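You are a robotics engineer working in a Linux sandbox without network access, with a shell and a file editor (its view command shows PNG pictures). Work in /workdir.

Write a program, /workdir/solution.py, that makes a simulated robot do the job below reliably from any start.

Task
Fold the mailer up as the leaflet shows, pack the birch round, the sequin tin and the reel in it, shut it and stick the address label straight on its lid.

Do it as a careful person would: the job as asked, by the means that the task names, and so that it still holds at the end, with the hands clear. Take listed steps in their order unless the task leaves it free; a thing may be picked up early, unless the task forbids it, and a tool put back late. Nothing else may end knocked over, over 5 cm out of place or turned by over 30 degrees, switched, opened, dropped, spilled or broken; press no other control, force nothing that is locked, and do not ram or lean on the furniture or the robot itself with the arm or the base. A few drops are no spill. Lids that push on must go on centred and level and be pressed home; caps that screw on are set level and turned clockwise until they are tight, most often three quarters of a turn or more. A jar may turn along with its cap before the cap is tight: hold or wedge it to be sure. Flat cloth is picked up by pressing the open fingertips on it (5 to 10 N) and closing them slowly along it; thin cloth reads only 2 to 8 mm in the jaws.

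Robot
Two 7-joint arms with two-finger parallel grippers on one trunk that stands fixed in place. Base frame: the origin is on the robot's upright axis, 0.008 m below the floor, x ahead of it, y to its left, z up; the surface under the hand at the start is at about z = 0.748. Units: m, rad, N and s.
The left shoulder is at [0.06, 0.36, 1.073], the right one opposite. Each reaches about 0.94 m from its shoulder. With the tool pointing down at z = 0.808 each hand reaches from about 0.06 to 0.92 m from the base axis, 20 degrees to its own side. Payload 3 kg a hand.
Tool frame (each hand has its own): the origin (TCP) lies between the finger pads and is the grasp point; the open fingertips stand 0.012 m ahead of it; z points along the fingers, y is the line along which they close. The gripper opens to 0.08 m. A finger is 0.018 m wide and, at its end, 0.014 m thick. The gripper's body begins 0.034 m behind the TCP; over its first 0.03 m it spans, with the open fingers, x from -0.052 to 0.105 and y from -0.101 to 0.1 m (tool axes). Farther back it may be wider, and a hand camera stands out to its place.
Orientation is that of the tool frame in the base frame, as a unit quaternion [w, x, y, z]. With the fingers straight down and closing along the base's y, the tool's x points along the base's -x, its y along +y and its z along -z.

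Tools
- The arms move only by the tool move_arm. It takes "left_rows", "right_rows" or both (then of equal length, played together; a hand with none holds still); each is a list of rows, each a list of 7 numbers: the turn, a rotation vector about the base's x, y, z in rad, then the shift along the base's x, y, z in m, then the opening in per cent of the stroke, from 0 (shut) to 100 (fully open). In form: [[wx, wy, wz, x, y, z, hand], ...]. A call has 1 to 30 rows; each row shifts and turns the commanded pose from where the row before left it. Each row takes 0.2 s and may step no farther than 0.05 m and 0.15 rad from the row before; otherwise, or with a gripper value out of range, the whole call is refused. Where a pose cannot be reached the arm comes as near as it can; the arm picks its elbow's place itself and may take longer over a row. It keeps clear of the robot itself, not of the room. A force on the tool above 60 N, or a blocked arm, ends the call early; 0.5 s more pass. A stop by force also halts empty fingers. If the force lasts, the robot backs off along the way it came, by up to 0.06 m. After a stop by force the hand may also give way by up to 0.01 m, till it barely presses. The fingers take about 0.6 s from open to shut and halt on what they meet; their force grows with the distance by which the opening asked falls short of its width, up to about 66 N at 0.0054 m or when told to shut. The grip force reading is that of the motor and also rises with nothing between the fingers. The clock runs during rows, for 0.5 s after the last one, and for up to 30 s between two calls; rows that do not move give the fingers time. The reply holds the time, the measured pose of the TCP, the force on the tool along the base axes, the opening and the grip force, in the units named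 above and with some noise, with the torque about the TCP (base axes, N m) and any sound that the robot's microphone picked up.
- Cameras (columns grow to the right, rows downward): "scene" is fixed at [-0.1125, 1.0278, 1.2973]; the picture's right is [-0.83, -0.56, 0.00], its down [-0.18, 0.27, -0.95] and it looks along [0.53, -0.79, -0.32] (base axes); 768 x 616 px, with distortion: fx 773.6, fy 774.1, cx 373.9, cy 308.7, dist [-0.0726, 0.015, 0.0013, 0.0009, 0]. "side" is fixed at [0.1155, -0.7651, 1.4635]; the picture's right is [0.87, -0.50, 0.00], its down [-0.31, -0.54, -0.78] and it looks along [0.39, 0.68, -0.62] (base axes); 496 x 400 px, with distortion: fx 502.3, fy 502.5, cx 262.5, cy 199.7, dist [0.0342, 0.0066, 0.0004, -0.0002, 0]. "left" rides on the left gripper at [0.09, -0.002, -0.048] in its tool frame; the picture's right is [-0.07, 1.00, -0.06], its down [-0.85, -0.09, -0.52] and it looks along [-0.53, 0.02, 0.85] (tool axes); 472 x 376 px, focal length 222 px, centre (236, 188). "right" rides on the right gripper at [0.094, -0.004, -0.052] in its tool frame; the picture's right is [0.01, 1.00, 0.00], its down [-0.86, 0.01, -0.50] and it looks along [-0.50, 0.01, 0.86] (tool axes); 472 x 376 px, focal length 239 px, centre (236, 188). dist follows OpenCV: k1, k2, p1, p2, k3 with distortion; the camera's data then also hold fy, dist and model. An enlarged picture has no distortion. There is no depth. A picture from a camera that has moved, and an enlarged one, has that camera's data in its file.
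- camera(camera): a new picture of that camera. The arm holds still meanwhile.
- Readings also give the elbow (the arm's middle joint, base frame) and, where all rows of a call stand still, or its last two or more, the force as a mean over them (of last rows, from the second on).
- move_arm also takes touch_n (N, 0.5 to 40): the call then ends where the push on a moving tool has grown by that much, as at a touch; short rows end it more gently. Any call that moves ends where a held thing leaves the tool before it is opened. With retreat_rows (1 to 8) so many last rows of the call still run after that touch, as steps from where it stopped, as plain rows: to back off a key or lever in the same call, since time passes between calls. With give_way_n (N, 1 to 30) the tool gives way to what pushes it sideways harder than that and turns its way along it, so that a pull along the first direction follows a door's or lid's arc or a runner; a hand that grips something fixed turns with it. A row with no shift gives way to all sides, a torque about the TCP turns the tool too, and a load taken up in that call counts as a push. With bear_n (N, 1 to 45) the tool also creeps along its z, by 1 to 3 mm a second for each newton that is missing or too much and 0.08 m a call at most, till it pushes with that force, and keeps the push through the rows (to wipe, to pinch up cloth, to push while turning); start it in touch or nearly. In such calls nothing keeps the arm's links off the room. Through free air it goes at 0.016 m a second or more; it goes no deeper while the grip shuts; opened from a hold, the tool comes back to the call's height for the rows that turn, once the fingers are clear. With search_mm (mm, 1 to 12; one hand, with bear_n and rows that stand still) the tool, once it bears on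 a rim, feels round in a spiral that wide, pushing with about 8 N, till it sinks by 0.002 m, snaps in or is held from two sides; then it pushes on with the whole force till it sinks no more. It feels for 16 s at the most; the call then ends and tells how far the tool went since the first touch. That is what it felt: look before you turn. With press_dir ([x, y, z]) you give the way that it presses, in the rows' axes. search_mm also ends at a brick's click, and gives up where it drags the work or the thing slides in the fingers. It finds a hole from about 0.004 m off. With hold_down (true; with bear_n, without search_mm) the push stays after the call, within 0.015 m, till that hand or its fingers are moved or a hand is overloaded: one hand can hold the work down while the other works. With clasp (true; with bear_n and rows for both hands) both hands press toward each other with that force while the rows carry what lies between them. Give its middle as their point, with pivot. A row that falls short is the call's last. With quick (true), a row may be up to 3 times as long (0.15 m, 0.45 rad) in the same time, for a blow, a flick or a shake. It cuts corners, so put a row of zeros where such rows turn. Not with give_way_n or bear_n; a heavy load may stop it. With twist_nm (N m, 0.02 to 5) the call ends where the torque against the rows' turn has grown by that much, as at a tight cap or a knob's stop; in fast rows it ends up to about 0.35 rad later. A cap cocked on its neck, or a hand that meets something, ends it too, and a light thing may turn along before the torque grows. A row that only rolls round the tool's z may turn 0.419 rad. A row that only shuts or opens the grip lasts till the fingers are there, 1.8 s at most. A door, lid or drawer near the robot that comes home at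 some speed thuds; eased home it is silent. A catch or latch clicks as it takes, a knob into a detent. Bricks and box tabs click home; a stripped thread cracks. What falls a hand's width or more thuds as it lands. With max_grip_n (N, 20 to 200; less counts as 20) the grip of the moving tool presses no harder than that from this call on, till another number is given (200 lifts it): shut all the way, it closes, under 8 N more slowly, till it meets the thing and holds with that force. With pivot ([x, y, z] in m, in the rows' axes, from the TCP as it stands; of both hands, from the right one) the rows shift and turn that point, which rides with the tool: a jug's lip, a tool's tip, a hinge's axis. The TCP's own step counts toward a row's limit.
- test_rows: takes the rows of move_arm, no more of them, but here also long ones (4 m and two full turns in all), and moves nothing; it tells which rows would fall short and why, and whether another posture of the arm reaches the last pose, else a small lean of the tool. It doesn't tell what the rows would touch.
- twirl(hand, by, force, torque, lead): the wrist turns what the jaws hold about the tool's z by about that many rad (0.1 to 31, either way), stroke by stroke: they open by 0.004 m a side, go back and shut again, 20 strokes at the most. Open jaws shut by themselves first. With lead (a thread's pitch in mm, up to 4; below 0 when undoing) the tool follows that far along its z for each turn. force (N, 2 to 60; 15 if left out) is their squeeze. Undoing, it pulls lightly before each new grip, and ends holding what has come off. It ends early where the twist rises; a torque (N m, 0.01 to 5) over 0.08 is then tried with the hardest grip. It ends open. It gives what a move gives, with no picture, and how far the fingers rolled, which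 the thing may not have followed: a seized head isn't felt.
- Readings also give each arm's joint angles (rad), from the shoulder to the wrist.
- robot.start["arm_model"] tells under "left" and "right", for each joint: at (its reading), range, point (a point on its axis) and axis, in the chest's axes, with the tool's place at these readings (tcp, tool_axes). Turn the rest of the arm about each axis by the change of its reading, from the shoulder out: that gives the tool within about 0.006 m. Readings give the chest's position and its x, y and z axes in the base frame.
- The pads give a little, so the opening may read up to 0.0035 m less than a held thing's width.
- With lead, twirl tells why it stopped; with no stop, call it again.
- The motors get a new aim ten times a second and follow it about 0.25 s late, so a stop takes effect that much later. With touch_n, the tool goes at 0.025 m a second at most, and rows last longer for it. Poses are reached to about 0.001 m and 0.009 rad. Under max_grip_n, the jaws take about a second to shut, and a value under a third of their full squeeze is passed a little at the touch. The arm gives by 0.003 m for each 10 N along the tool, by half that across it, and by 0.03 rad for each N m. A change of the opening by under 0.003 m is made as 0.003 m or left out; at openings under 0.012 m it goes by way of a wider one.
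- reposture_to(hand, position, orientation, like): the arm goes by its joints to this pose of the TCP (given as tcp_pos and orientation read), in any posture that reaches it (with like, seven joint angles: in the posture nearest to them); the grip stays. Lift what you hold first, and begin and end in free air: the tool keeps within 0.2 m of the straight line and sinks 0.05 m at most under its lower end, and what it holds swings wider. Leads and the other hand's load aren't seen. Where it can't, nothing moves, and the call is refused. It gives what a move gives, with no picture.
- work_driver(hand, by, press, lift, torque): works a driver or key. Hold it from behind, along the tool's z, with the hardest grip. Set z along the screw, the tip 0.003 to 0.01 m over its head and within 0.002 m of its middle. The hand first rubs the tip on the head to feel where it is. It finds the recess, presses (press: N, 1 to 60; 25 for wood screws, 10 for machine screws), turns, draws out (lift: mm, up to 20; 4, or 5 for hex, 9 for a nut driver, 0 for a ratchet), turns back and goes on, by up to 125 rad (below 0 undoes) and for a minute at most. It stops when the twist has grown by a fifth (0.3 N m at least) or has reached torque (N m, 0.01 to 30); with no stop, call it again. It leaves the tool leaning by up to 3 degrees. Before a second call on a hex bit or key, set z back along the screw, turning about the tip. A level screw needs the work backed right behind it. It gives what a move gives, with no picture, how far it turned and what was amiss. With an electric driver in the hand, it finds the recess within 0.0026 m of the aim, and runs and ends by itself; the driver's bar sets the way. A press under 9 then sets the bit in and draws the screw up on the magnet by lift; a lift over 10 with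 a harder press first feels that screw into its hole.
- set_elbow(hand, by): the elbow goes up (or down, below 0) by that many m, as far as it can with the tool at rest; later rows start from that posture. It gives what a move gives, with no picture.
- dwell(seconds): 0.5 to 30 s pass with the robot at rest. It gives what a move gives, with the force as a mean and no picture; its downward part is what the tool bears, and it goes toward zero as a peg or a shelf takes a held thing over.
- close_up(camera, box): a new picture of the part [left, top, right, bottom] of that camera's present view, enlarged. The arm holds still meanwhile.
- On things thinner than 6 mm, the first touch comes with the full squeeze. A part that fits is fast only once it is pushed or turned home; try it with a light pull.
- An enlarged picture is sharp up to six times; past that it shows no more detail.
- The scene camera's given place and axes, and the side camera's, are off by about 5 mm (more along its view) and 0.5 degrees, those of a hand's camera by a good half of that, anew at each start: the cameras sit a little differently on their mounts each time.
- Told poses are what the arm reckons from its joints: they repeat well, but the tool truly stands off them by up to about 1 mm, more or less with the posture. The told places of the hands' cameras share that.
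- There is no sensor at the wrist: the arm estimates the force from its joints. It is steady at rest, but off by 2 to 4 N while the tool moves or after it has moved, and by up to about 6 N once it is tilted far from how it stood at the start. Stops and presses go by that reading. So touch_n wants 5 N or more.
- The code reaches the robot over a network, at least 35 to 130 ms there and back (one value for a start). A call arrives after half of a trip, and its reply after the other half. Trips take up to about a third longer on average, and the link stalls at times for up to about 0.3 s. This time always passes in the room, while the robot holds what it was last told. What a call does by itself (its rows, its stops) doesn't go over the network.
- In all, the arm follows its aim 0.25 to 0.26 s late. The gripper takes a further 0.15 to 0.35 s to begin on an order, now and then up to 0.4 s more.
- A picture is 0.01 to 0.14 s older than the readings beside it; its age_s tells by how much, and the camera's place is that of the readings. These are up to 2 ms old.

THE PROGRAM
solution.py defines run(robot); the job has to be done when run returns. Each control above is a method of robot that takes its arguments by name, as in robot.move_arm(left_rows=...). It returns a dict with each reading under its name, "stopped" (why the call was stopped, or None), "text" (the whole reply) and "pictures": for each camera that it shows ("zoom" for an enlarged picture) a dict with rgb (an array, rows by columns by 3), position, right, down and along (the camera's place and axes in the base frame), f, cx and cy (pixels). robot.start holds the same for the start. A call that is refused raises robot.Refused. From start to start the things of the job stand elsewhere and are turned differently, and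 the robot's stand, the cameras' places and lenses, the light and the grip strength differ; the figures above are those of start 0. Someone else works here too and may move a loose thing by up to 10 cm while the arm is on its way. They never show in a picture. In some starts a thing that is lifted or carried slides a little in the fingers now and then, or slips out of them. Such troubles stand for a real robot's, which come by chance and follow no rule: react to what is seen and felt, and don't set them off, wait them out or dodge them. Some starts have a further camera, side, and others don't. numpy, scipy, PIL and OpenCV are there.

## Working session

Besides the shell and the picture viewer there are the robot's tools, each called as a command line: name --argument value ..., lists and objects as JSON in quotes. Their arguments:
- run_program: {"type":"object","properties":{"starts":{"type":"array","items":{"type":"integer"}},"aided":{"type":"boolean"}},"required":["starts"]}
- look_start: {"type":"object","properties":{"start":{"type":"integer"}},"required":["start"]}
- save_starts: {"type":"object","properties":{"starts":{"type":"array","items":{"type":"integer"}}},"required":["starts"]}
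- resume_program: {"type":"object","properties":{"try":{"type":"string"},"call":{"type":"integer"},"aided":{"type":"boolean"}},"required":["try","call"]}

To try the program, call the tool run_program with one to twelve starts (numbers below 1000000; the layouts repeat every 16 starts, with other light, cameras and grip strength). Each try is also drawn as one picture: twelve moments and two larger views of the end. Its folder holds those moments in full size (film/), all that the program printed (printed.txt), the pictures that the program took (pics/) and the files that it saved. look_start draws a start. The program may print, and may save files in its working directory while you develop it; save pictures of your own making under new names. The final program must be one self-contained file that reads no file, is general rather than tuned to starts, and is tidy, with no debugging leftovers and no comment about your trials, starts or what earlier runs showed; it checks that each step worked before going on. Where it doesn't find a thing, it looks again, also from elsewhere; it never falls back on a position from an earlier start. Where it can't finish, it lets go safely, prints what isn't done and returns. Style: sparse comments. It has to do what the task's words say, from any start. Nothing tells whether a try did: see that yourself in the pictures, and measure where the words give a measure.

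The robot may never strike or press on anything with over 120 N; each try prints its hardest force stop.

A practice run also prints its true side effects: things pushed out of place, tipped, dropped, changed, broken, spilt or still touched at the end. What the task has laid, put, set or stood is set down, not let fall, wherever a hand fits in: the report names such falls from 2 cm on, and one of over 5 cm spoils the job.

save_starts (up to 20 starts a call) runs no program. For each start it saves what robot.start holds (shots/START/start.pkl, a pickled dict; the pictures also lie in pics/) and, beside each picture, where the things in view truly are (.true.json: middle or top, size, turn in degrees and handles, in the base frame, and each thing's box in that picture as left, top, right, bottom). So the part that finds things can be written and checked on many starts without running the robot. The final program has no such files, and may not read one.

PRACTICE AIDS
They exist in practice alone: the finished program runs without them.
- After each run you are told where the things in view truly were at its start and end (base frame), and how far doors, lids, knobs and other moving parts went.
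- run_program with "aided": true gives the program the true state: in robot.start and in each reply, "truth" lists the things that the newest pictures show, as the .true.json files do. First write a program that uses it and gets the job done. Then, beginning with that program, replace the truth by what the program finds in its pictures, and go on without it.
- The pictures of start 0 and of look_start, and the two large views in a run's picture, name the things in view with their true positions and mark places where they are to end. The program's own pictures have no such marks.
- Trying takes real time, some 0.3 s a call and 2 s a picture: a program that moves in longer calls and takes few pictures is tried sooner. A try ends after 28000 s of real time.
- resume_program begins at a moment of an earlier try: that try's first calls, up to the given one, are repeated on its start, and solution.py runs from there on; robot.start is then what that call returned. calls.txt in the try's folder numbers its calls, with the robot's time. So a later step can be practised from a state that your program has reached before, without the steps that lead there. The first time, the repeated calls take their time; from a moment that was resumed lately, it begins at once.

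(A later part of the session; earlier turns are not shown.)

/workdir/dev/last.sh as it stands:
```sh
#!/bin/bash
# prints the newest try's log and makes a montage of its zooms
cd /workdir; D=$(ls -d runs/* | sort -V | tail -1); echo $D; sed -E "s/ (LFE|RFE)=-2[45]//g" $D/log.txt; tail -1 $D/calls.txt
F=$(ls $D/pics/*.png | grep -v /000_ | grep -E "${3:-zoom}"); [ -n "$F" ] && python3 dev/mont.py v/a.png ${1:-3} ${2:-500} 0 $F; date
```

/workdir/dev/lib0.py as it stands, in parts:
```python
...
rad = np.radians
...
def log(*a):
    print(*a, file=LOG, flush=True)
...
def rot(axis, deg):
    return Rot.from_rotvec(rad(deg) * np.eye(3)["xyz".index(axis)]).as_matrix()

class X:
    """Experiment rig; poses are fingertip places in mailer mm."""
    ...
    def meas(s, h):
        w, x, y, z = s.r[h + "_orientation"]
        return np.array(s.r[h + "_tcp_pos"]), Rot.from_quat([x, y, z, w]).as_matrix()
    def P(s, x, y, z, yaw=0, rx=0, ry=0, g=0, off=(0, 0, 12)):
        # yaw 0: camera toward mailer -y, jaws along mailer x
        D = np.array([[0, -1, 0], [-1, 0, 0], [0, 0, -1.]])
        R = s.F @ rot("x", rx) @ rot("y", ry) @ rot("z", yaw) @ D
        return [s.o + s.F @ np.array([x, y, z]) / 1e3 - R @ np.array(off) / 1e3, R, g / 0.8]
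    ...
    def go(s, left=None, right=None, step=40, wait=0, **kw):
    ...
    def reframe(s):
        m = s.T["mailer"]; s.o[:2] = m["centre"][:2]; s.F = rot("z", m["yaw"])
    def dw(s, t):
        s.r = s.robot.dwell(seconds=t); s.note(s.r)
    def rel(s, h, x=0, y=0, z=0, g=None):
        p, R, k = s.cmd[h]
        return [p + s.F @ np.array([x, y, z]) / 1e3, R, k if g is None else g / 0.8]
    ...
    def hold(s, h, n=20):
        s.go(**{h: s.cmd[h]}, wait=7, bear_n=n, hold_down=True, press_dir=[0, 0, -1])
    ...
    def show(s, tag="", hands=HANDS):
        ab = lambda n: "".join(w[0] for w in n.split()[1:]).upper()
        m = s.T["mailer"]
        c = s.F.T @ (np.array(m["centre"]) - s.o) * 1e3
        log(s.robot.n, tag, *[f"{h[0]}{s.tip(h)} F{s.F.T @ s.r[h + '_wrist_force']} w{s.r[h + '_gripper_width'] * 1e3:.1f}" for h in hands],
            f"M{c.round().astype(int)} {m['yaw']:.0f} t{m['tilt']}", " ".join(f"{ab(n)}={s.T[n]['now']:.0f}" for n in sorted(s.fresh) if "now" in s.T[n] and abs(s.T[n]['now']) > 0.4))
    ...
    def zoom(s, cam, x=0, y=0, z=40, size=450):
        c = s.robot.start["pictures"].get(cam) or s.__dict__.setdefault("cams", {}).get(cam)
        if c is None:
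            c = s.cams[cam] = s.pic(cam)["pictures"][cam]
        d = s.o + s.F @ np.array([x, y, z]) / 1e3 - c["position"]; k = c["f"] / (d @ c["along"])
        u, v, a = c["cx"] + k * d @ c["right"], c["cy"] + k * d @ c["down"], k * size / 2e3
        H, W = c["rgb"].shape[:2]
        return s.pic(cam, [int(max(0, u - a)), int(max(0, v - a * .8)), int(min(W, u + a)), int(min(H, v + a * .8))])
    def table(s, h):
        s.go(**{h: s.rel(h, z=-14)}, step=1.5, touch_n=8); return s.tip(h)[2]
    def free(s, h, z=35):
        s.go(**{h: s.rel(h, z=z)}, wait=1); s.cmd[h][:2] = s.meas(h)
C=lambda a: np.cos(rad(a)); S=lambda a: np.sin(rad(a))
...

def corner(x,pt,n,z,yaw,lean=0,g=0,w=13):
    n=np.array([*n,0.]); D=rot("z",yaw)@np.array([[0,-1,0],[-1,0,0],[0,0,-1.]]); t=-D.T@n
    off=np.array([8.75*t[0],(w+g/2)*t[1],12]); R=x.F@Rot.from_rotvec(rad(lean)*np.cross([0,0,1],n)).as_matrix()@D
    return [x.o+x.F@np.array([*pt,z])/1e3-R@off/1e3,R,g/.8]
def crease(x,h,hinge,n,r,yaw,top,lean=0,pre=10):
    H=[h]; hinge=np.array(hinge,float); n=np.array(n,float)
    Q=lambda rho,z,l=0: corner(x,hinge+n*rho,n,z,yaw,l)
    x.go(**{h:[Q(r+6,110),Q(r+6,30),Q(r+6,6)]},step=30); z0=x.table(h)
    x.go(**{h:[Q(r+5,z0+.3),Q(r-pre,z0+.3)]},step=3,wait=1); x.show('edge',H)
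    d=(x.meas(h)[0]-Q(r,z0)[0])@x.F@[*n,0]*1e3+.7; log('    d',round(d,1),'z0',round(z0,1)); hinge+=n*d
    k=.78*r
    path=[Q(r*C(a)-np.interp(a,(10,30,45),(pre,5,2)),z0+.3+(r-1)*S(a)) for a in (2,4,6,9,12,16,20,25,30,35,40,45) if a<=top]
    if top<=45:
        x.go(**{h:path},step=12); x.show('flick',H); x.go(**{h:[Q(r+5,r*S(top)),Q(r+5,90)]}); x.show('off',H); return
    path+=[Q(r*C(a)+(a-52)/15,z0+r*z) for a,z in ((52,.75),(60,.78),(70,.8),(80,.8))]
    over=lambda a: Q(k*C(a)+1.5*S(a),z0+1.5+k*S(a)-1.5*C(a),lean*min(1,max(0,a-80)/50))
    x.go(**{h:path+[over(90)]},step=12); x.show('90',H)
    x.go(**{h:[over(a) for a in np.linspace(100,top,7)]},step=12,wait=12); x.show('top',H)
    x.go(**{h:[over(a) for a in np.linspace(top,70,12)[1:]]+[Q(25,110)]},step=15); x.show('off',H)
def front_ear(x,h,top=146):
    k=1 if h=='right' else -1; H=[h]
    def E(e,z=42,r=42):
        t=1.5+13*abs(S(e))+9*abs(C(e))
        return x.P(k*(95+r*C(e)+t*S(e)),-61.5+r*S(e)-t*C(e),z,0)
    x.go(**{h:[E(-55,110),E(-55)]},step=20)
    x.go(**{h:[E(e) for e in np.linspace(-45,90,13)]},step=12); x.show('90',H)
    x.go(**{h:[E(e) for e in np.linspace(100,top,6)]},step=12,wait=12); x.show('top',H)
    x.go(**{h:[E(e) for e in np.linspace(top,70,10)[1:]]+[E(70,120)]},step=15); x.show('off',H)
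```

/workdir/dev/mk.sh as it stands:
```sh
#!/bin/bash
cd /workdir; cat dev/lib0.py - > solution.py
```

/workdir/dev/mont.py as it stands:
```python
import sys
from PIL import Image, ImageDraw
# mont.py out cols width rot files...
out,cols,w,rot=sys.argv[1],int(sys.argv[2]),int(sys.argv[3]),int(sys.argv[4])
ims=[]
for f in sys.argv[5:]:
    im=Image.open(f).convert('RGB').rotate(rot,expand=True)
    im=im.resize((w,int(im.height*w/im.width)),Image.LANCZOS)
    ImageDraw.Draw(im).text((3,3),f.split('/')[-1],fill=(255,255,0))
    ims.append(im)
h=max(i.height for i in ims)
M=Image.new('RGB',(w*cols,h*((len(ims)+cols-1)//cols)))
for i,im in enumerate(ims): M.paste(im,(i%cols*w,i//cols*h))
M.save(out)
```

```bash
cd /workdir && dev/last.sh 1 700 2>/dev/null
```

```text
runs/032_start10
6 edge l[-154.3  204.2    0.2] F[-16.8  -0.4   4.6] w0.0 M[-1  1  1] -88 t0 
    d -0.8 z0 0.2
7 90 l[-95.8 202.3  48.3] F[ 1.6 -1.8  1. ] w0.0 M[-1  1  1] -88 t0 
8 top l[-51.6 201.9  17.8] F[ 1.1 -1.3  1.8] w0.0 M[-1  1  1] -88 t0 
9 off l[-120.   201.7  109.9] F[ 1.2 -0.8 -0.2] w0.0 M[-1  1  1] -88 t0 
12 edge l[-160.7   87.9    0.2] F[-21.5  -4.2   6. ] w0.0 M[-1  1  1] -88 t0 
    d 0.5 z0 0.3
13 90 l[-104.8   87.9   45.8] F[-0.  -0.7  1.5] w0.0 M[-1  1  1] -88 t0 
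14 top l[-66.   88.   23.1] F[ 1.5 -1.6  1.9] w0.0 M[-1  1  1] -88 t0 
15 off l[-128.9   87.4  109. ] F[ 0.2 -0.4  0.1] w0.0 M[-1  1  1] -88 t0 
21 edge l[-249.6    0.2    0.3] F[-25.1  -2.4   5.6] w0.0 M[0 1 1] -88 t0 
    d 1.4 z0 0.0
22 flick l[-228.7    0.2   46.4] F[ 1.4 -0.   0.4] w0.0 M[0 1 1] -88 t0 LIW=1 LWT=1
23 off l[-255.    -0.2   90.1] F[ 0.6 -0.5 -0.1] w0.0 M[0 1 1] -88 t0 FW=3 LIW=1 LWT=1
26 edge l[ -70.7 -141.9    0.3] F[ -1.  -20.2   5.6] w0.0 M[0 1 1] -88 t0 FW=3
    d -1.5 z0 0.2
27 90 l[-69.9 -75.3  55.9] F[-0.3 -4.4  4.5] w0.0 M[0 3 1] -88 t0 FW=88 LWT=1
28 top l[-69.5 -22.8  26.3] F[ 0.  -4.5  9.9] w0.0 M[0 3 1] -88 t0 FW=153 LFE=-52 LWT=1 RFE=-52
29 off l[-70.  -98.4 110.3] F[ 0.9 -0.3  0.5] w0.0 M[0 3 1] -88 t0 FW=83
37 edge r[156.2 202.5   0. ] F[20.3 -2.6  1.5] w0.0 M[0 0 1] -88 t0 LWT=1
    d 1.1 z0 -0.1
38 90 r[ 97.7 202.3  48. ] F[ 3.3  0.9 -2.3] w0.0 M[0 0 1] -88 t0 LWT=1 RLW=91
39 top r[ 52.9 202.7  17.9] F[-0.7  2.4 -0.5] w0.0 M[0 0 1] -88 t0 LWT=1 RLW=157
40 off r[121.3 202.3 109.8] F[-1.6 -0.4 -2.4] w0.0 M[0 0 1] -88 t0 LIW=1 LWT=1 RLW=88
61 169.8 s close_up
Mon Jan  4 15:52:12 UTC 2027
```

```bash
cd /workdir && cat <<'EOF' | dev/mk.sh
def run(robot):
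    x=X(robot); P=x.P; R=['right']; L=['left']; h='left'
    x.free('right'); x.go(right=[P(60,0,40,90,ry=5,g=80),P(60,0,9,90,ry=5,g=80)]); x.hold('right',40)
    n=np.array([-1.,0]); hinge=np.array([-174.,0]); r=66
    for face in ('side','outer','pad'):
        if face=='pad': Q=lambda rho,z,y=0: P(*(hinge+n*rho+[0,y]),z,0,ry=-3,g=70,off=(0,35,12))
        else: Q=lambda rho,z,y=0: corner(x,hinge+n*rho+[0,y],n,z,-90 if face=='side' else 0)
        def st():
            d=(x.meas(h)[0]-Q(r,0)[0])@x.F*1e3; F=x.F.T@x.r[h+'_wrist_force']; t=np.degrees(x.F.T@Rot.from_matrix(x.meas(h)[1]@Q(r,0)[1].T).as_rotvec())
            return '(%.1f %.1f %.1f|%.0f %.0f %.0f|t%.1f|%.1f)'%(-d[0],d[1],d[2],-F[0],F[1],F[2],t[1],x.T['mailer left inner wall']['now'])
        x.go(left=[Q(r+8,60),Q(r+8,30),Q(r+8,6)],step=30); x.table(h); z0=(x.meas(h)[0]-Q(r,0)[0])[2]*1e3; log(face,'table',st())
        for pre in (4,9):
            out=[]
            x.go(left=[Q(r+6,z0+1),Q(r+3,z0+1),Q(r-pre,z0+1)],step=2,wait=2); out.append(st())
            for y in (11,-11,0):
                x.go(left=Q(r-pre,z0+1,y),step=3,wait=2); out.append(st())
            log('  ',pre,*out)
        x.go(left=[Q(r+5,2),Q(r+5,60)])
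EOF
```

```text
(no output)
```

resume_program --try "028_start10" --call 19 --aided true

```text
start 10: the program ran to its end; ended at 135 s after 36 calls; force stops 1, the hardest at 69 N; side effects: post box is still touched; picture: runs/033_start10/film.png
truly, at the start (base frame, m): mailer middle [0.479, -0.068, 0.743], turned -87.0 degrees; birch round middle [0.449, 0.339, 0.758], turned 166.0 degrees; mailer inside top [0.483, -0.068, 0.745], turned -87.0 degrees; sequin tin middle [0.525, 0.308, 0.758], turned 34.0 degrees; reel middle [0.572, 0.235, 0.759], turned 80.0 degrees; address label middle [0.481, -0.391, 0.817], turned -106.0 degrees; mailer right outer wall middle [0.486, -0.201, 0.743], turned to 0.0 degrees (shut 90.0, open 0.0); mailer right wall top middle [0.489, -0.238, 0.743], turned to 0.0 degrees (shut 90.0, open 0.0); mailer right inner wall middle [0.491, -0.276, 0.743], turned to 0.0 degrees (shut 90.0, open 0.0); mailer right back ear middle [0.58, -0.185, 0.743], turned to 0.0 degrees (shut 90.0, open 0.0); label feeder middle [0.506, -0.399, 0.779], turned -106.0 degrees; mailer right front ear middle [0.391, -0.196, 0.743], turned to -0.0 degrees (shut 90.0, open 0.0); mailer back wall middle [0.575, -0.062, 0.743], turned to -0.0 degrees (shut 90.0, open 0.0); mailer right lid wing middle [0.676, -0.169, 0.743], turned to 0.0 degrees (shut 90.0, open 0.0); goods board middle [0.512, 0.303, 0.746], turned -132.0 degrees; mailer front wall middle [0.383, -0.073, 0.743], turned to 0.0 degrees (shut 90.0, open 0.0)
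truly, at the end (base frame, m): mailer middle [0.477, -0.077, 0.743], turned -87.0 degrees; birch round middle [0.449, 0.339, 0.758], turned 166.0 degrees; mailer inside top [0.481, -0.077, 0.745], turned -87.0 degrees; sequin tin middle [0.525, 0.308, 0.758], turned 34.0 degrees; reel middle [0.572, 0.235, 0.759], turned 80.0 degrees; address label middle [0.481, -0.391, 0.817], turned -106.0 degrees; mailer left inner wall middle [0.465, 0.131, 0.743], turned to 0.0 degrees (shut 90.0, open 0.0); mailer right outer wall middle [0.484, -0.21, 0.743], turned to 0.1 degrees (shut 90.0, open 0.0); mailer left wall top middle [0.467, 0.094, 0.743], turned to -0.0 degrees (shut 90.0, open 0.0); mailer front wall middle [0.381, -0.082, 0.745], turned to 3.3 degrees (shut 90.0, open 0.0); mailer back wall middle [0.573, -0.071, 0.743], turned to 0.0 degrees (shut 90.0, open 0.0); mailer left outer wall middle [0.47, 0.056, 0.743], turned to 0.0 degrees (shut 90.0, open 0.0); mailer right front ear middle [0.389, -0.204, 0.745], turned to -0.0 degrees (shut 90.0, open 0.0); mailer right back ear middle [0.578, -0.194, 0.743], turned to 0.1 degrees (shut 90.0, open 0.0); mailer right wall top middle [0.486, -0.247, 0.743], turned to 0.1 degrees (shut 90.0, open 0.0); mailer left front ear middle [0.376, 0.04, 0.745], turned to -0.0 degrees (shut 90.0, open 0.0)
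truly, parts that move: mailer right outer wall turns from 90 (shut) to 0 (open) degrees: 0 at the start, 0 to 0.2 on the way, 0.1 at the end; mailer right wall top turns from 90 (shut) to 0 (open) degrees: 0 at the start, 0 to 0.1 on the way, 0.1 at the end; mailer right inner wall turns from 90 (shut) to 0 (open) degrees: 0 at the start, 0 to 0 on the way, -0 at the end; mailer right back ear turns from 90 (shut) to 0 (open) degrees: 0 at the start, 0 to 0.1 on the way, 0.1 at the end; mailer right front ear turns from 90 (shut) to 0 (open) degrees: -0 at the start, -0 to -0 on the way, -0 at the end; mailer back wall turns from 90 (shut) to 0 (open) degrees: -0 at the start, -0 to -0 on the way, 0 at the end; mailer right lid wing turns from 90 (shut) to 0 (open) degrees: 0 at the start, 0 to 0 on the way, 0 at the end; mailer front wall turns from 90 (shut) to 0 (open) degrees: 0 at the start, 0 to 3.3 on the way, 3.3 at the end
```

```bash
cd /workdir && dev/last.sh 2>/dev/null
```

```text
runs/033_start10
side table (7.5 0.2 0.2|0 -1 3|t0.2|-0.0)
   4 (1.5 -0.2 0.9|13 -2 2|t0.2|-0.0) (1.2 8.6 0.2|12 -6 4|t0.3|0.1) (1.4 -7.6 1.3|12 7 0|t0.1|0.1) (1.5 -1.7 0.1|12 -6 3|t0.3|0.1)
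   9 (1.2 -0.2 0.5|24 -4 6|t0.7|0.0) (0.3 8.2 0.2|21 -9 7|t0.6|0.0) (-0.0 -7.2 1.1|19 7 1|t0.4|0.0) (-0.4 -2.4 0.1|20 -8 5|t0.5|0.0)
outer table (8.3 0.6 0.2|-1 -1 0|t0.2|0.0)
   4 (-0.3 0.3 0.6|7 -2 2|t-0.0|0.0) (-0.8 7.6 0.2|8 -10 5|t0.0|0.1) (-0.5 -7.9 1.3|8 7 1|t-0.1|-0.0) (-0.5 -3.4 0.2|7 -11 4|t0.0|0.0)
   STOP stopped in row 5 (right hand): the force on the tool passed its limit at 69 N (the readings are from after the stop); the commanded pose is now the me
   9 (-1.4 -0.0 0.5|20 0 4|t0.3|-0.0) (-2.2 5.6 0.5|-1 -0 1|t0.8|0.0) (-9.1 -11.4 1.3|-0 1 1|t-0.1|0.0) (-8.7 -0.7 0.8|-1 -0 1|t-0.1|0.0)
pad table (7.7 -0.3 1.2|-1 -0 1|t-0.6|0.0)
   4 (-3.5 -0.3 2.2|-1 -1 1|t0.2|0.0) (-4.1 10.4 2.1|-1 -0 1|t0.2|0.0) (-3.4 -10.7 1.7|-1 -0 2|t0.2|0.0) (-3.7 -0.5 2.0|-1 -1 1|t0.2|0.0)
   9 (-8.2 0.0 2.0|-0 -0 1|t0.2|0.0) (-9.0 10.9 2.3|-1 -1 1|t0.2|0.0) (-8.4 -10.4 2.0|1 -1 2|t0.2|0.0) (-8.9 -0.4 2.2|0 -2 1|t0.2|0.0)
55 135.0 s move_arm
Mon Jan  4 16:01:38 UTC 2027
```

```bash
cd /workdir && python3 - <<'EOF'
s=open('dev/lib0.py').read()
a=s.index('def corner('); b=s.index('def front_ear(')
s=s[:a]+'''def corner(x,pt,n,z,yaw,lean=0,g=0,w=13):
    n=np.array([*n,0.]); D=rot("z",yaw)@np.array([[0,-1,0],[-1,0,0],[0,0,-1.]]); t=-D.T@n
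    off=t*(9*abs(t[0])+(w+g/2)*abs(t[1]))+[0,0,12]; R=x.F@Rot.from_rotvec(rad(lean)*np.cross([0,0,1],n)).as_matrix()@D
    return [x.o+x.F@np.array([*pt,z])/1e3-R@off/1e3,R,g/.8]
def crease(x,h,hinge,n,r,yaw,top,yaw2=None,lean=0,pre=7):
    H=[h]; hinge=np.array(hinge,float); n=np.array(n,float); yaw2=yaw if yaw2 is None else yaw2
    Q=lambda rho,z,l=0,w=yaw: corner(x,hinge+n*rho,n,z,w,l)
    x.go(**{h:[Q(r+6,110),Q(r+6,30),Q(r+6,6)]},step=30); z0=x.table(h)
    x.go(**{h:[Q(r+5,z0+.4),Q(r-pre,z0+.4)]},step=3,wait=1)
    d=(x.meas(h)[0]-Q(r,z0)[0])@x.F@[*n,0]*1e3+.7; log('    d',round(d,1),'z0',round(z0,1),x.F.T@x.r[h+'_wrist_force']); hinge+=n*d
    k=.78*r
    path=[Q(r*C(a)-np.interp(a,(10,30,45),(pre,4,2)),z0+.3+(r-1)*S(a)) for a in (2,4,6,9,12,16,20,25,30,35,40,45) if a<=top]
    if top<=45:
        x.go(**{h:path},step=12,wait=10); x.show('flick',H); x.go(**{h:[Q(r+5,r*S(top)),Q(r+5,90)]}); x.show('off',H); return
    path+=[Q(r*C(a)+(a-52)/15,z0+r*z) for a,z in ((52,.75),(60,.78),(70,.8),(80,.8))]
    over=lambda a,w=yaw2: Q(k*C(a)+1.5*S(a),z0+1.5+k*S(a)-1.5*C(a),lean*min(1,max(0,a-90)/40),w)
    x.go(**{h:path+[over(90,w) for w in np.linspace(yaw,yaw2,7)]},step=12); x.show('90',H)
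    x.go(**{h:[over(a) for a in np.linspace(100,top,7)]},step=12); x.dw(8); x.show('top',H)
    x.go(**{h:[over(a) for a in np.linspace(top,70,12)[1:]]+[Q(25,110,0,yaw2)]},step=15); x.show('off',H)
def grab(x,h,u):
    w=-90 if h=='left' else 90
    x.go(**{h:[x.P(u,-61.5,120,w,g=50),x.P(u,-61.5,35,w,g=50)]},step=25); x.go(**{h:x.P(u,-61.5,35,w)},wait=5,max_grip_n=200); x.show('grab',[h])
def carry(x,h,dx,dy,let=True):
    p=x.cmd[h]; x.go(**{h:[x.rel(h,z=1),x.rel(h,dx,dy,1),x.rel(h,dx,dy)]},step=8); x.show('carried',[h])
    if let: x.go(**{h:x.rel(h,g=30)},wait=3); x.go(**{h:x.rel(h,z=85)})
    x.reframe()
'''+s[b:].replace("step=12,wait=12); x.show('top',H)","step=12); x.dw(8); x.show('top',H)")
open('dev/lib0.py','w').write(s)
EOF
cat <<'EOF' | dev/mk.sh
def run(robot):
    x=X(robot); P=x.P; R=['right']; L=['left']
    x.go(right=[P(85,33,150,90,g=80),P(85,33,60,179,g=80),P(85,33,7,179,g=80)],left=[P(-200,-150,200,-90),P(-70,-150,120,-90)]); x.hold('right',25)
    crease(x,'left',(-70,-61.5),(0,-1),69.5,-90,160)
    x.free('right'); x.go(right=[P(72,105,60,90,ry=12,g=80),P(72,105,9,90,ry=12,g=80)]); x.hold('right',25); x.reframe()
    front_ear(x,'left')
    x.free('right',100); x.go(right=P(150,105,130,90,g=80))
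    grab(x,'left',-40); carry(x,'left',-30,-115)
    x.go(right=[P(72,105,120,90,ry=12,g=80),P(72,105,9,90,ry=12,g=80)],left=[P(-150,0,150,-90),P(-150,250,150,-90)],step=25); x.hold('right',25)
    crease(x,'left',(-50,250.5),(0,1),62,-90,146)
    x.go(left=P(-165,202,120,-90))
    crease(x,'left',(-87,202),(-1,0),60,0,157,-90,20)
    crease(x,'left',(-95,88),(-1,0),57,0,146,-90,20)
    crease(x,'left',(-174,0),(-1,0),66,0,45)
    x.free('right',110); x.go(right=P(200,150,150,90)); x.reframe()
    x.go(left=[P(-200,100,130,-90,g=80),P(-45,135,130,-90,g=80),P(-45,135,40,-90,g=80)],step=25); x.go(left=P(-45,135,7,-90,g=80),step=15); x.hold('left',25)
    crease(x,'right',(87,202),(1,0),60,0,157,90,20)
    crease(x,'right',(95,88),(1,0),57,0,146,90,20)
    x.go(right=P(180,-50,130,30)); front_ear(x,'right')
    x.free('left',110); x.reframe(); x.go(right=P(200,-50,150,0)); grab(x,'left',-50)
    x.zoom('side',0,60,30,600)
EOF
```

```text
(no output)
```

run_program --starts '[10]' --aided true

```text
start 10: the program ran to its end; ended at 287 s after 83 calls; force stops 0; side effects: none; picture: runs/034_start10/film.png
truly, at the start (base frame, m): mailer middle [0.479, -0.068, 0.743], turned -87.0 degrees; birch round middle [0.449, 0.339, 0.758], turned 166.0 degrees; mailer inside top [0.483, -0.068, 0.745], turned -87.0 degrees; sequin tin middle [0.525, 0.308, 0.758], turned 34.0 degrees; reel middle [0.572, 0.235, 0.759], turned 80.0 degrees; address label middle [0.481, -0.391, 0.817], turned -106.0 degrees; mailer right outer wall middle [0.486, -0.201, 0.743], turned to 0.0 degrees (shut 90.0, open 0.0); mailer right wall top middle [0.489, -0.238, 0.743], turned to 0.0 degrees (shut 90.0, open 0.0); mailer right inner wall middle [0.491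, -0.276, 0.743], turned to 0.0 degrees (shut 90.0, open 0.0); mailer right back ear middle [0.58, -0.185, 0.743], turned to 0.0 degrees (shut 90.0, open 0.0); label feeder middle [0.506, -0.399, 0.779], turned -106.0 degrees; mailer right front ear middle [0.391, -0.196, 0.743], turned to -0.0 degrees (shut 90.0, open 0.0); mailer back wall middle [0.575, -0.062, 0.743], turned to -0.0 degrees (shut 90.0, open 0.0); mailer right lid wing middle [0.676, -0.169, 0.743], turned to 0.0 degrees (shut 90.0, open 0.0); goods board middle [0.512, 0.303, 0.746], turned -132.0 degrees; mailer front wall middle [0.383, -0.073, 0.743], turned to 0.0 degrees (shut 90.0, open 0.0)
truly, at the end (base frame, m): mailer middle [0.482, -0.067, 0.743], turned -88.0 degrees; birch round middle [0.449, 0.339, 0.758], turned 166.0 degrees; mailer inside top [0.486, -0.067, 0.745], turned -88.0 degrees; sequin tin middle [0.525, 0.308, 0.758], turned 34.0 degrees; reel middle [0.572, 0.235, 0.759], turned 80.0 degrees; address label middle [0.481, -0.391, 0.817], turned -106.0 degrees; mailer front wall middle [0.388, -0.072, 0.751], turned to 12.4 degrees (shut 90.0, open 0.0); mailer left front ear middle [0.383, 0.051, 0.75], turned to -0.0 degrees (shut 90.0, open 0.0); mailer left outer wall middle [0.477, 0.065, 0.743], turned to 0.0 degrees (shut 90.0, open 0.0); mailer left wall top middle [0.475, 0.103, 0.743], turned to -0.2 degrees (shut 90.0, open 0.0); mailer left back ear middle [0.573, 0.033, 0.771], turned to 85.8 degrees (shut 90.0, open 0.0); mailer right inner wall middle [0.491, -0.275, 0.743], turned to -0.0 degrees (shut 90.0, open 0.0); mailer right wall top middle [0.49, -0.238, 0.743], turned to 0.1 degrees (shut 90.0, open 0.0); mailer back wall middle [0.578, -0.063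, 0.743], turned to -0.0 degrees (shut 90.0, open 0.0); mailer left inner wall middle [0.474, 0.14, 0.75], turned to 11.4 degrees (shut 90.0, open 0.0); mailer right front ear middle [0.394, -0.194, 0.75], turned to -0.0 degrees (shut 90.0, open 0.0)
truly, parts that move: mailer right outer wall turns from 90 (shut) to 0 (open) degrees: 0 at the start, 0 to 0 on the way, -0 at the end; mailer right wall top turns from 90 (shut) to 0 (open) degrees: 0 at the start, 0 to 0.1 on the way, 0.1 at the end; mailer right inner wall turns from 90 (shut) to 0 (open) degrees: 0 at the start, 0 to 0 on the way, -0 at the end; mailer right back ear turns from 90 (shut) to 0 (open) degrees: 0 at the start, 0 to 146 on the way, 86.2 at the end; mailer right front ear turns from 90 (shut) to 0 (open) degrees: -0 at the start, -0 to -0 on the way, -0 at the end; mailer back wall turns from 90 (shut) to 0 (open) degrees: -0 at the start, -0 to -0 on the way, -0 at the end; mailer right lid wing turns from 90 (shut) to 0 (open) degrees: 0 at the start, 0 to 156.5 on the way, 93.1 at the end; mailer front wall turns from 90 (shut) to 0 (open) degrees: 0 at the start, 0 to 12.4 on the way, 12.4 at the end
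```

```bash
cd /workdir && dev/last.sh 1 700 2>/dev/null | cut -c1-190
```

```text
runs/034_start10
    d -0.2 z0 0.2 [ -0.6 -15.2   5. ]
6 90 l[-69.6 -75.5  56.1] F[ 0.7 -1.2  1.9] w0.0 M[-1  2  1] -87 t0 FW=12
8 top l[-69.4 -24.3  21.6] F[ 0.  -1.1  1.2] w0.0 M[-1  2  1] -87 t0 FW=12
9 off l[-69.8 -99.  110. ] F[ 1.9 -0.7  1.4] w0.0 M[-1  2  1] -87 t0 FW=12
14 90 l[-110.2  -19.7   41.8] F[ 0.6 -1.5  1.7] w0.0 M[0 0 1] -87 t0 
16 top l[-69.6 -24.6  42.4] F[0.1 0.3 0.7] w0.0 M[0 0 1] -87 t0 FW=12
17 off l[-125.6  -27.2  119.8] F[ 0.9 -2.1  0.6] w0.0 M[0 0 1] -87 t0 
21 grab l[-40.  -60.5  35.1] F[-0.3  0.1  1.3] w0.0 M[0 0 1] -87 t0 FW=12
22 carried l[ -70.5 -175.5   35.1] F[ 1.3 -1.4  0.9] w0.0 M[0 0 1] -87 t0 FW=12
   >> ['left hand out of reach, approached as far as the arm can: row 5 (row 5: the arm is stretched; short by 0.027 m and 0.0 rad)']
   SHORT left 0.021289001359354322 0.005659757594837782 [0.429, 1.162, 0.044, 0.773, -0.044, 1.203, -1.056]
    d -22.0 z0 103.2 [ 0.9 -0.6  0.8]
30 90 l[-50.3 243.2 153.3] F[ 1.  -0.3  0.3] w0.0 M[0 0 1] -87 t0 
32 top l[-50.3 202.9 132.7] F[ 0.7 -1.   0.5] w0.0 M[0 0 1] -87 t0 
33 off l[-50.8 266.6 110.8] F[-0.2 -1.1  0.7] w0.0 M[0 0 1] -87 t0 
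    d -2.0 z0 0.0 [-10.4  -0.8   2.5]
38 90 l[-95.5 202.2  48.3] F[-0.7  0.6  0.9] w0.0 M[0 1 1] -88 t0 LLW=90
40 top l[-50.8 202.7  18.7] F[ 0.4 -1.2  4.4] w0.0 M[0 1 1] -88 t0 LLW=156
41 off l[-118.8  202.4  109.9] F[-0.1 -0.8  1. ] w0.0 M[0 1 1] -88 t0 LLW=93
    d -0.7 z0 0.4 [-11.6  -2.6   5.1]
45 90 l[-105.2   87.8   46.6] F[-0.8 -1.5  0.5] w0.0 M[0 1 1] -88 t0 LBE=89 LLW=93
47 top l[-67.3  88.3  24.6] F[ 0.6 -1.1  1.2] w0.0 M[0 1 1] -88 t0 LBE=145 LLW=93
48 off l[-128.6   88.1  109.7] F[ 0.3 -1.5  1.3] w0.0 M[0 1 1] -88 t0 LBE=86 LLW=93
    d 0.8 z0 0.3 [-19.1  -1.9   4.2]
52 flick l[-234.7   -0.6   47.9] F[-8.6 -5.2  7.1] w0.0 M[0 1 1] -88 t0 LIW=31 LWT=13
53 off l[-258.4   -0.    89.6] F[ 0.7 -0.9  1.2] w0.0 M[0 1 1] -88 t0 LIW=11
    d -1.3 z0 -0.1 [10.1  0.  -1.4]
62 90 r[ 96.3 202.5  48.3] F[ 1.6  1.3 -2. ] w0.0 M[0 0 1] -88 t0 LBE=86 LLW=93 RLW=90
64 top r[ 52.  201.8  18.3] F[0.1 1.7 0.4] w0.0 M[0 0 1] -88 t0 LBE=86 LIW=11 LLW=93 RLW=156
65 off r[119.9 202.2 110.1] F[-1.1 -0.1 -0.7] w0.0 M[0 0 1] -88 t0 LBE=86 LIW=11 LLW=93 RLW=93
    d -0.2 z0 0.0 [12.7  0.1 -0.2]
69 90 r[104.8  87.   45.8] F[ 1.5  0.3 -2.1] w0.0 M[0 0 1] -88 t0 LBE=86 LLW=93 RBE=90 RLW=93
71 top r[67.6 88.7 24. ] F[-1.3  1.9 -1.6] w0.0 M[0 0 1] -88 t0 LBE=86 LLW=93 RBE=146 RLW=93
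72 off r[128.7  88.7 108.8] F[-0.3  0.7 -1.7] w0.0 M[0 0 1] -88 t0 LBE=86 LLW=93 RBE=86 RLW=93
75 90 r[109.4 -18.6  41. ] F[ 1.2 -0.7 -1.5] w0.0 M[0 0 1] -88 t0 FW=12 LBE=86 LLW=93 RBE=86
77 top r[ 69.4 -23.9  41.2] F[ 0.1  1.7 -1.5] w0.0 M[0 0 1] -88 t0 FW=12 LBE=86 LLW=93 RBE=86 RLW=93
78 off r[125.4 -27.4 119.2] F[-0.7  1.2 -2.9] w0.0 M[0 0 1] -88 t0 LBE=86 LLW=93 RBE=86 RLW=93
82 grab l[-50.1 -61.6  34.6] F[ 0.2 -0.8  1.3] w0.0 M[0 0 1] -88 t0 FW=12 LBE=86 LIW=11
83 286.7 s close_up
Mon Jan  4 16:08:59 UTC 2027
```

```bash
cd /workdir && python3 - <<'EOF'
s=open('dev/lib0.py').read()
a=s.index('    k=.78*r'); b=s.index('def grab(')
s=s[:a]+'''    k=r-12; lift=55 if r==66 else 42
    A=lambda a: Q((r-pre+a/25)*C(a)+1.2*S(a),z0+.3+(r-pre+a/15)*S(a))
    x.go(**{h:[A(a) for a in (2,4,6,9,12,16,20,25,30,36,42,48,55) if a<=lift]},step=12,wait=16); x.show('flick',H)
    B=lambda a: Q(r*C(a)-3+a/20,z0+max(2,r*S(a)-12))
    x.go(**{h:[A(a) for a in (48,42,36,30,25) if a<lift]+[Q(r+5,r*S(25)),Q(r+5,3)]},step=12); x.show('rel',H)
    over=lambda a,w=yaw2: Q(k*C(a)+1.5*S(a),z0+1.5+k*S(a)-1.5*C(a),lean*min(1,max(0,a-90)/40),w)
    x.go(**{h:[B(a) for a in (12,16,20,25,30,37,45,55,65,75,83)]+[over(90,w) for w in np.linspace(yaw,yaw2,7)]},step=12); x.show('90',H)
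    x.go(**{h:[over(a) for a in np.linspace(90,top,8)[1:]]},step=12); x.dw(8); x.show('top',H)
    x.go(**{h:[over(a) for a in np.linspace(top,top*.62-25,12)[1:]]+[Q(k*C(top*.62-25)+8,110,0,yaw2)]},step=15); x.show('off',H)
'''+s[b:]
s=s.replace("x.show('grab',[h])","x.show('grab',[h]); assert x.r[h+'_gripper_width']>.001")
open('dev/lib0.py','w').write(s)
t=open('solution.py').read(); t=t[t.index('def run('):].replace("66,0,45)","66,0,92)")
open('solution.py','w').write(s+t)
EOF
```

```text
(no output)
```

run_program --starts '[10]' --aided true

```text
start 10: the program ran to its end; ended at 349 s after 99 calls; force stops 1, the hardest at 74 N; side effects: post box front is still touched; picture: runs/035_start10/film.png
truly, at the start (base frame, m): mailer middle [0.479, -0.068, 0.743], turned -87.0 degrees; birch round middle [0.449, 0.339, 0.758], turned 166.0 degrees; mailer inside top [0.483, -0.068, 0.745], turned -87.0 degrees; sequin tin middle [0.525, 0.308, 0.758], turned 34.0 degrees; reel middle [0.572, 0.235, 0.759], turned 80.0 degrees; address label middle [0.481, -0.391, 0.817], turned -106.0 degrees; mailer right outer wall middle [0.486, -0.201, 0.743], turned to 0.0 degrees (shut 90.0, open 0.0); mailer right wall top middle [0.489, -0.238, 0.743], turned to 0.0 degrees (shut 90.0, open 0.0); mailer right inner wall middle [0.491, -0.276, 0.743], turned to 0.0 degrees (shut 90.0, open 0.0); mailer right back ear middle [0.58, -0.185, 0.743], turned to 0.0 degrees (shut 90.0, open 0.0); label feeder middle [0.506, -0.399, 0.779], turned -106.0 degrees; mailer right front ear middle [0.391, -0.196, 0.743], turned to -0.0 degrees (shut 90.0, open 0.0); mailer back wall middle [0.575, -0.062, 0.743], turned to -0.0 degrees (shut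 90.0, open 0.0); mailer right lid wing middle [0.676, -0.169, 0.743], turned to 0.0 degrees (shut 90.0, open 0.0); goods board middle [0.512, 0.303, 0.746], turned -132.0 degrees; mailer front wall middle [0.383, -0.073, 0.743], turned to 0.0 degrees (shut 90.0, open 0.0)
truly, at the end (base frame, m): mailer middle [0.401, -0.034, 0.743], turned -80.0 degrees; birch round middle [0.449, 0.339, 0.758], turned 166.0 degrees; mailer inside top [0.405, -0.034, 0.745], turned -80.0 degrees; sequin tin middle [0.525, 0.308, 0.758], turned 34.0 degrees; reel middle [0.572, 0.235, 0.759], turned 80.0 degrees; address label middle [0.481, -0.391, 0.817], turned -106.0 degrees; mailer front wall middle [0.34, -0.045, 0.777], turned to 89.9 degrees (shut 90.0, open 0.0); mailer left front ear middle [0.318, 0.076, 0.776], turned to -1.2 degrees (shut 90.0, open 0.0); mailer left outer wall middle [0.378, 0.097, 0.743], turned to 0.1 degrees (shut 90.0, open 0.0); mailer left wall top middle [0.371, 0.134, 0.743], turned to 1.1 degrees (shut 90.0, open 0.0); mailer right front ear middle [0.363, -0.165, 0.776], turned to 3.3 degrees (shut 90.0, open 0.0); mailer left inner wall middle [0.366, 0.161, 0.767], turned to 43.1 degrees (shut 90.0, open 0.0); mailer left back ear middle [0.477, 0.078, 0.771], turned to 85.6 degrees (shut 90.0, open 0.0); mailer right inner wall middle [0.437, -0.239, 0.745], turned to 1.1 degrees (shut 90.0, open 0.0); mailer right wall top middle [0.431, -0.202, 0.743], turned to 1.1 degrees (shut 90.0, open 0.0); mailer back wall middle [0.496, -0.017, 0.743], turned to -0.0 degrees (shut 90.0, open 0.0)
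truly, parts that move: mailer right outer wall turns from 90 (shut) to 0 (open) degrees: 0 at the start, -9.1 to 2.1 on the way, 0 at the end; mailer right wall top turns from 90 (shut) to 0 (open) degrees: 0 at the start, 0 to 6.1 on the way, 1.1 at the end; mailer right inner wall turns from 90 (shut) to 0 (open) degrees: 0 at the start, 0 to 1.1 on the way, 1.1 at the end; mailer right back ear turns from 90 (shut) to 0 (open) degrees: 0 at the start, 0 to 145.6 on the way, 86 at the end; mailer right front ear turns from 90 (shut) to 0 (open) degrees: -0 at the start, -51 to 15.3 on the way, 3.3 at the end; mailer back wall turns from 90 (shut) to 0 (open) degrees: -0 at the start, -1.2 to 0.1 on the way, -0 at the end; mailer right lid wing turns from 90 (shut) to 0 (open) degrees: 0 at the start, 0 to 156.1 on the way, 92.6 at the end; mailer front wall turns from 90 (shut) to 0 (open) degrees: 0 at the start, 0 to 152.8 on the way, 89.9 at the end
```

```bash
cd /workdir && dev/last.sh 1 700 2>/dev/null | cut -c1-170 | grep -v -E "^[0-9]+ 90 "
```

```text
runs/035_start10
    d -0.2 z0 0.2 [ -0.6 -15.2   5. ]
6 flick l[ -71.2 -126.2   43.2] F[-3.  -8.   2.7] w0.0 M[-1  2  1] -87 t0 FW=38
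7 rel l[ -69.7 -148.     3. ] F[ 0.1 -0.7  0.8] w0.0 M[-1  2  1] -87 t0 FW=18
10 top l[-69.  -20.1  26.8] F[ 1.3 -4.1  9.5] w0.0 M[-1  2  1] -87 t0 FW=153 LFE=-51 RFE=-51
11 off l[-69.4 -97.2 110. ] F[0.2 1.  1.4] w0.0 M[-1  2  1] -87 t0 FW=90 LFE=-26 RFE=-26
18 top l[-69.7 -23.9  42.8] F[-0.5 -2.5  2.6] w0.0 M[0 1 1] -88 t0 FW=139 LFE=-12 LWT=1 RBE=1 RLW=1 ROW=1
19 off l[-125.1  -26.8  120.1] F[-0.4 -0.1  0.3] w0.0 M[0 1 1] -88 t0 LFE=2 LIW=1 LWT=1 RBE=1 RLW=1 ROW=1
23 grab l[-40.8 -59.6  34.7] F[ 1.1 -0.8  1.6] w2.8 M[-1  2  1] -87 t0 FW=90 LFE=2 LWT=1 RBE=1 RFE=-26 RLW=1 ROW=1
24 carried l[ -71.  -175.4   34.8] F[ 1.8 -1.   1.7] w2.8 M[ -30 -114    1] -87 t0 FW=90 LFE=2 LIW=1 LWT=1 RFE=-26 RLW=1
    d -0.4 z0 0.3 [ 0.2 11.6  1.5]
32 flick l[-52.3 310.2  40.8] F[-3.3  6.5  2.1] w0.0 M[ 1 -1  1] -86 t0 FW=90 RBE=1 RLW=1 TF=39
33 rel l[-49.5 330.4   2.7] F[ 1.5 -0.3  2.4] w0.0 M[ 1 -1  1] -86 t0 FW=90 RBE=1 RLW=1 TF=19
36 top l[-49.4 223.7  32. ] F[-0.3  0.   3.4] w0.0 M[ 1 -1  1] -86 t0 RBE=1 RLW=1 TF=143
37 off l[-50.  292.1 109.8] F[ 0.6 -0.1  0.8] w0.0 M[ 1 -1  1] -86 t0 FW=90 RBE=1 RLW=1 TF=85
    d 1.1 z0 0.2 [-14.5  -1.1   4.5]
42 flick l[-145.9  203.3   39.5] F[-7.6  1.2  4.9] w0.0 M[1 0 1] -87 t0 LLW=41 RBE=1 RLW=1 TF=85
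43 rel l[-166.4  202.1    2.9] F[-0.5 -1.   1.2] w0.0 M[1 0 1] -87 t0 LLW=20 RBE=1 RLW=1 TF=85
46 top l[-53.3 202.5  18.9] F[ 1.4 -1.1  2.9] w0.0 M[1 0 1] -87 t0 LLW=156 RBE=1 RLW=1 TF=84
47 off l[-120.3  201.5  109.5] F[ 1.8 -1.   0.3] w0.0 M[1 0 1] -87 t0 LLW=93 RBE=1 RLW=1 TF=84
    d -0.2 z0 0.3 [-14.8  -2.1   4.7]
51 flick l[-150.5   88.5   37.5] F[-9.4 -2.2  7.9] w0.0 M[1 0 1] -87 t0 LBE=40 LIW=1 LLW=93 LWT=1 RBE=1 RLW=1
52 rel l[-170.2   88.5    2.3] F[ 1.5 -1.5  1. ] w0.0 M[1 0 1] -87 t0 LBE=20 LIW=1 LLW=93 LWT=1 RBE=1 RLW=1
55 top l[-67.2  88.8  25.2] F[ 1.1 -1.1  2.3] w0.0 M[1 0 1] -87 t0 LBE=145 LLW=93 LWT=1 RBE=1 RLW=1
56 off l[-130.5   88.   109.9] F[ 0.8 -0.9  0.3] w0.0 M[1 0 1] -87 t0 LBE=86 LLW=93 LWT=1 RBE=1 RLW=1
    d -0.5 z0 0.5 [-18.9  -0.7   4. ]
60 flick l[-222.2    0.4   51.8] F[-2.3 -0.4  0.9] w0.0 M[2 0 1] -86 t0 LFE=2 LIW=46 LWT=12 RBE=1 RLW=1
61 rel l[-256.8    0.6    2.4] F[0.  0.1 1.3] w0.0 M[2 0 1] -86 t0 LFE=2 LIW=22 LWT=1 RBE=1 RLW=1
64 top l[-185.3    0.8   55.7] F[-0.3 -0.2  1.6] w0.0 M[2 0 1] -86 t0 LBE=86 LFE=2 LIW=77 LOW=2 LWT=12 RBE=1 RLW=1
65 off l[-239.    -0.1  109.2] F[-0.6  0.5  0.6] w0.0 M[2 0 1] -86 t0 LFE=2 LIW=44 LOW=1 LWT=0 RBE=1 RLW=1
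    d 0.6 z0 0.0 [15.5 -0.3  1.3]
74 flick r[145.  202.4  38.4] F[ 6.3 -1.7  2. ] w0.0 M[0 0 1] -86 t0 FW=89 LBE=86 LLW=93 LOW=1 LWT=0 RBE=1 RLW=42 TF=84
75 rel r[165.2 202.    3.2] F[ 0.3 -0.8  0.4] w0.0 M[0 0 1] -86 t0 LBE=86 LLW=93 LOW=1 LWT=0 RBE=1 RLW=20 TF=84
78 top r[ 53.1 202.2  19. ] F[-1.3  2.6  1.7] w0.0 M[0 0 1] -86 t0 FW=89 LBE=86 LLW=93 LOW=1 LWT=0 RBE=1 RLW=156 TF=84
79 off r[119.7 202.  109.7] F[-1.3  1.5 -2.7] w0.0 M[0 0 1] -86 t0 FW=89 LBE=86 LLW=93 LOW=1 LWT=0 RBE=1 RLW=93 TF=84
    d 0.1 z0 0.1 [17.4 -2.7  0.9]
83 flick r[150.3  88.2  36.5] F[ 7.5 -3.2  3. ] w0.0 M[0 0 1] -86 t0 LBE=86 LLW=93 RBE=42 RLW=93 TF=84
84 rel r[170.5  88.    2.4] F[-1.8 -0.2 -1.4] w0.0 M[0 0 1] -86 t0 LBE=86 LLW=93 RBE=20 RLW=93 TF=84
87 top r[67.8 88.1 24.6] F[-0.7  0.5 -0.8] w0.0 M[0 0 1] -86 t0 LBE=86 LLW=93 LOW=1 RBE=146 RLW=93 TF=84
88 off r[131.4  88.4 109.9] F[-0.4 -0.3 -1. ] w0.0 M[0 0 1] -86 t0 LBE=86 LLW=93 LOW=1 RBE=86 RLW=93 TF=84
   STOP stopped in row 13 (right hand): the force on the tool passed its limit at 74 N (the readings are from after the stop); the commanded pose is now the m
93 top r[ 67.8 -23.8  40.6] F[0.5 0.5 0.1] w0.0 M[-17  23   2] -85 t0 FW=121 LBE=86 LLW=93 RBE=86 RFE=4 RLW=93 ROW=-1 RWT=1
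94 off r[124.1 -27.3 119. ] F[-0.2  1.5 -1.7] w0.0 M[-8 36  1] -80 t0 LBE=86 LLW=92 RBE=86 RFE=3 RLW=93 TF=84
98 grab l[-49.3 -61.9  35.2] F[ 1.1 -0.9  1.5] w2.8 M[0 0 1] -80 t0 FW=90 LBE=86 LFE=-1 LIW=43 LWT=1 RFE=3 RIW=1 RWT=1
99 348.9 s close_up
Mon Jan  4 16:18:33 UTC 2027
```

```bash
cd /workdir && cat >> dev/lib0.py <<'EOF'
def let(x,h,z=85):
    x.go(**{h:x.rel(h,g=30)},wait=3); x.go(**{h:x.rel(h,z=z)})
def wingpose(x,b,A,g=0,u=38,v=42):
    return x.P(87,61.5+69*C(b)+u*C(A)-v*S(A),1.5+69*S(b)+u*S(A)+v*C(A),0,rx=A-20,g=g,off=(0,0,0))
def side(x,h,Y=-12):
    k=1 if h=='right' else -1; H=[h]
    W=lambda u,z,g=0,w=13: x.P(k*u,Y,z,0,g=g,off=(0,k*(g/2+w),12))
    def pt(a,p,d): return 98.5+69*C(a)+6.5*C((a+p)/2)+d*C(p)+1.5*S(p),1.5+69*S(a)+6.5*S((a+p)/2)+d*S(p)-1.5*C(p)
    x.go(**{h:[W(238,110),W(238,24)]},step=20)
    x.go(**{h:[W(pt(a,p,66)[0]+1,pt(a,p,66)[1]-15) for a,p in ((0,35),(0,45),(5,60),(12,75),(22,90))]},step=10); x.show('22 90',H)
    x.go(**{h:[W(*pt(a,p,50)) for a,p in ((35,103),(55,120),(75,135),(88,150))]},step=10); x.show('88 150',H)
    x.go(**{h:[W(*pt(90,165,50)),W(*pt(90,180,50))]},step=8); x.show('90 180',H)
    u,z=pt(90,180,50); x.go(**{h:[W(u,z+6,g) for g in (0,6,12,18,24,30,36,42,48,52)]},wait=3); x.show('open',H)
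    for p in (205,225,245,260):
        u,z=pt(90,p,37); x.go(**{h:W(u,z,102-u,0)},step=4,wait=3); x.show(f'{p}',H)
        assert np.linalg.norm(x.r[h+'_wrist_force'])<30
    x.go(**{h:x.P(k*95,Y,32,0)},wait=6); x.show('pinch',H)
EOF
cat <<'EOF' | dev/mk.sh
def run(robot):
    x=X(robot); P=x.P; R=['right']; L=['left']
    x.free('left',110); x.reframe(); x.go(left=P(-200,50,150,-90,g=0),right=P(120,0,150,90,g=50)); grab(x,'right',60); carry(x,'right',0,80,False)
    x.go(left=P(-150,-80,150,0)); front_ear(x,'left'); let(x,'right'); x.go(right=P(200,-80,150,30),left=P(-120,-60,150,-90)); x.reframe()
    grab(x,'left',-60); front_ear(x,'right'); x.reframe()
    x.go(right=[P(130,100,140,0,g=30),P(87,185,100,0,rx=-20,g=30),wingpose(x,0,0,30)],step=20); x.go(right=wingpose(x,0,0),wait=5,max_grip_n=200); x.show('wing',R)
    prev=(0,0)
    for k in ((10,3),(30,8),(60,12),(91,15),(91,29)):
        x.go(right=[wingpose(x,*w) for w in np.linspace(prev,k,5)[1:]],step=10,wait=1); x.show(str(k),R); prev=k
        if k==(91,15): x.dw(6)
    x.go(right=x.cmd['right'],wait=7,bear_n=15,hold_down=True,press_dir=list(x.F@[0,-S(12),-C(12)])); x.show('pressed',R)
    let(x,'left'); x.go(left=[P(-180,-40,140,-90),P(-250,-12,130,0)]); x.show('free',R); x.reframe()
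    x.zoom('scene',0,60,60,600)
    side(x,'left')
    x.zoom('scene',0,60,60,500); x.show('end')
EOF
```

```text
(no output)
```

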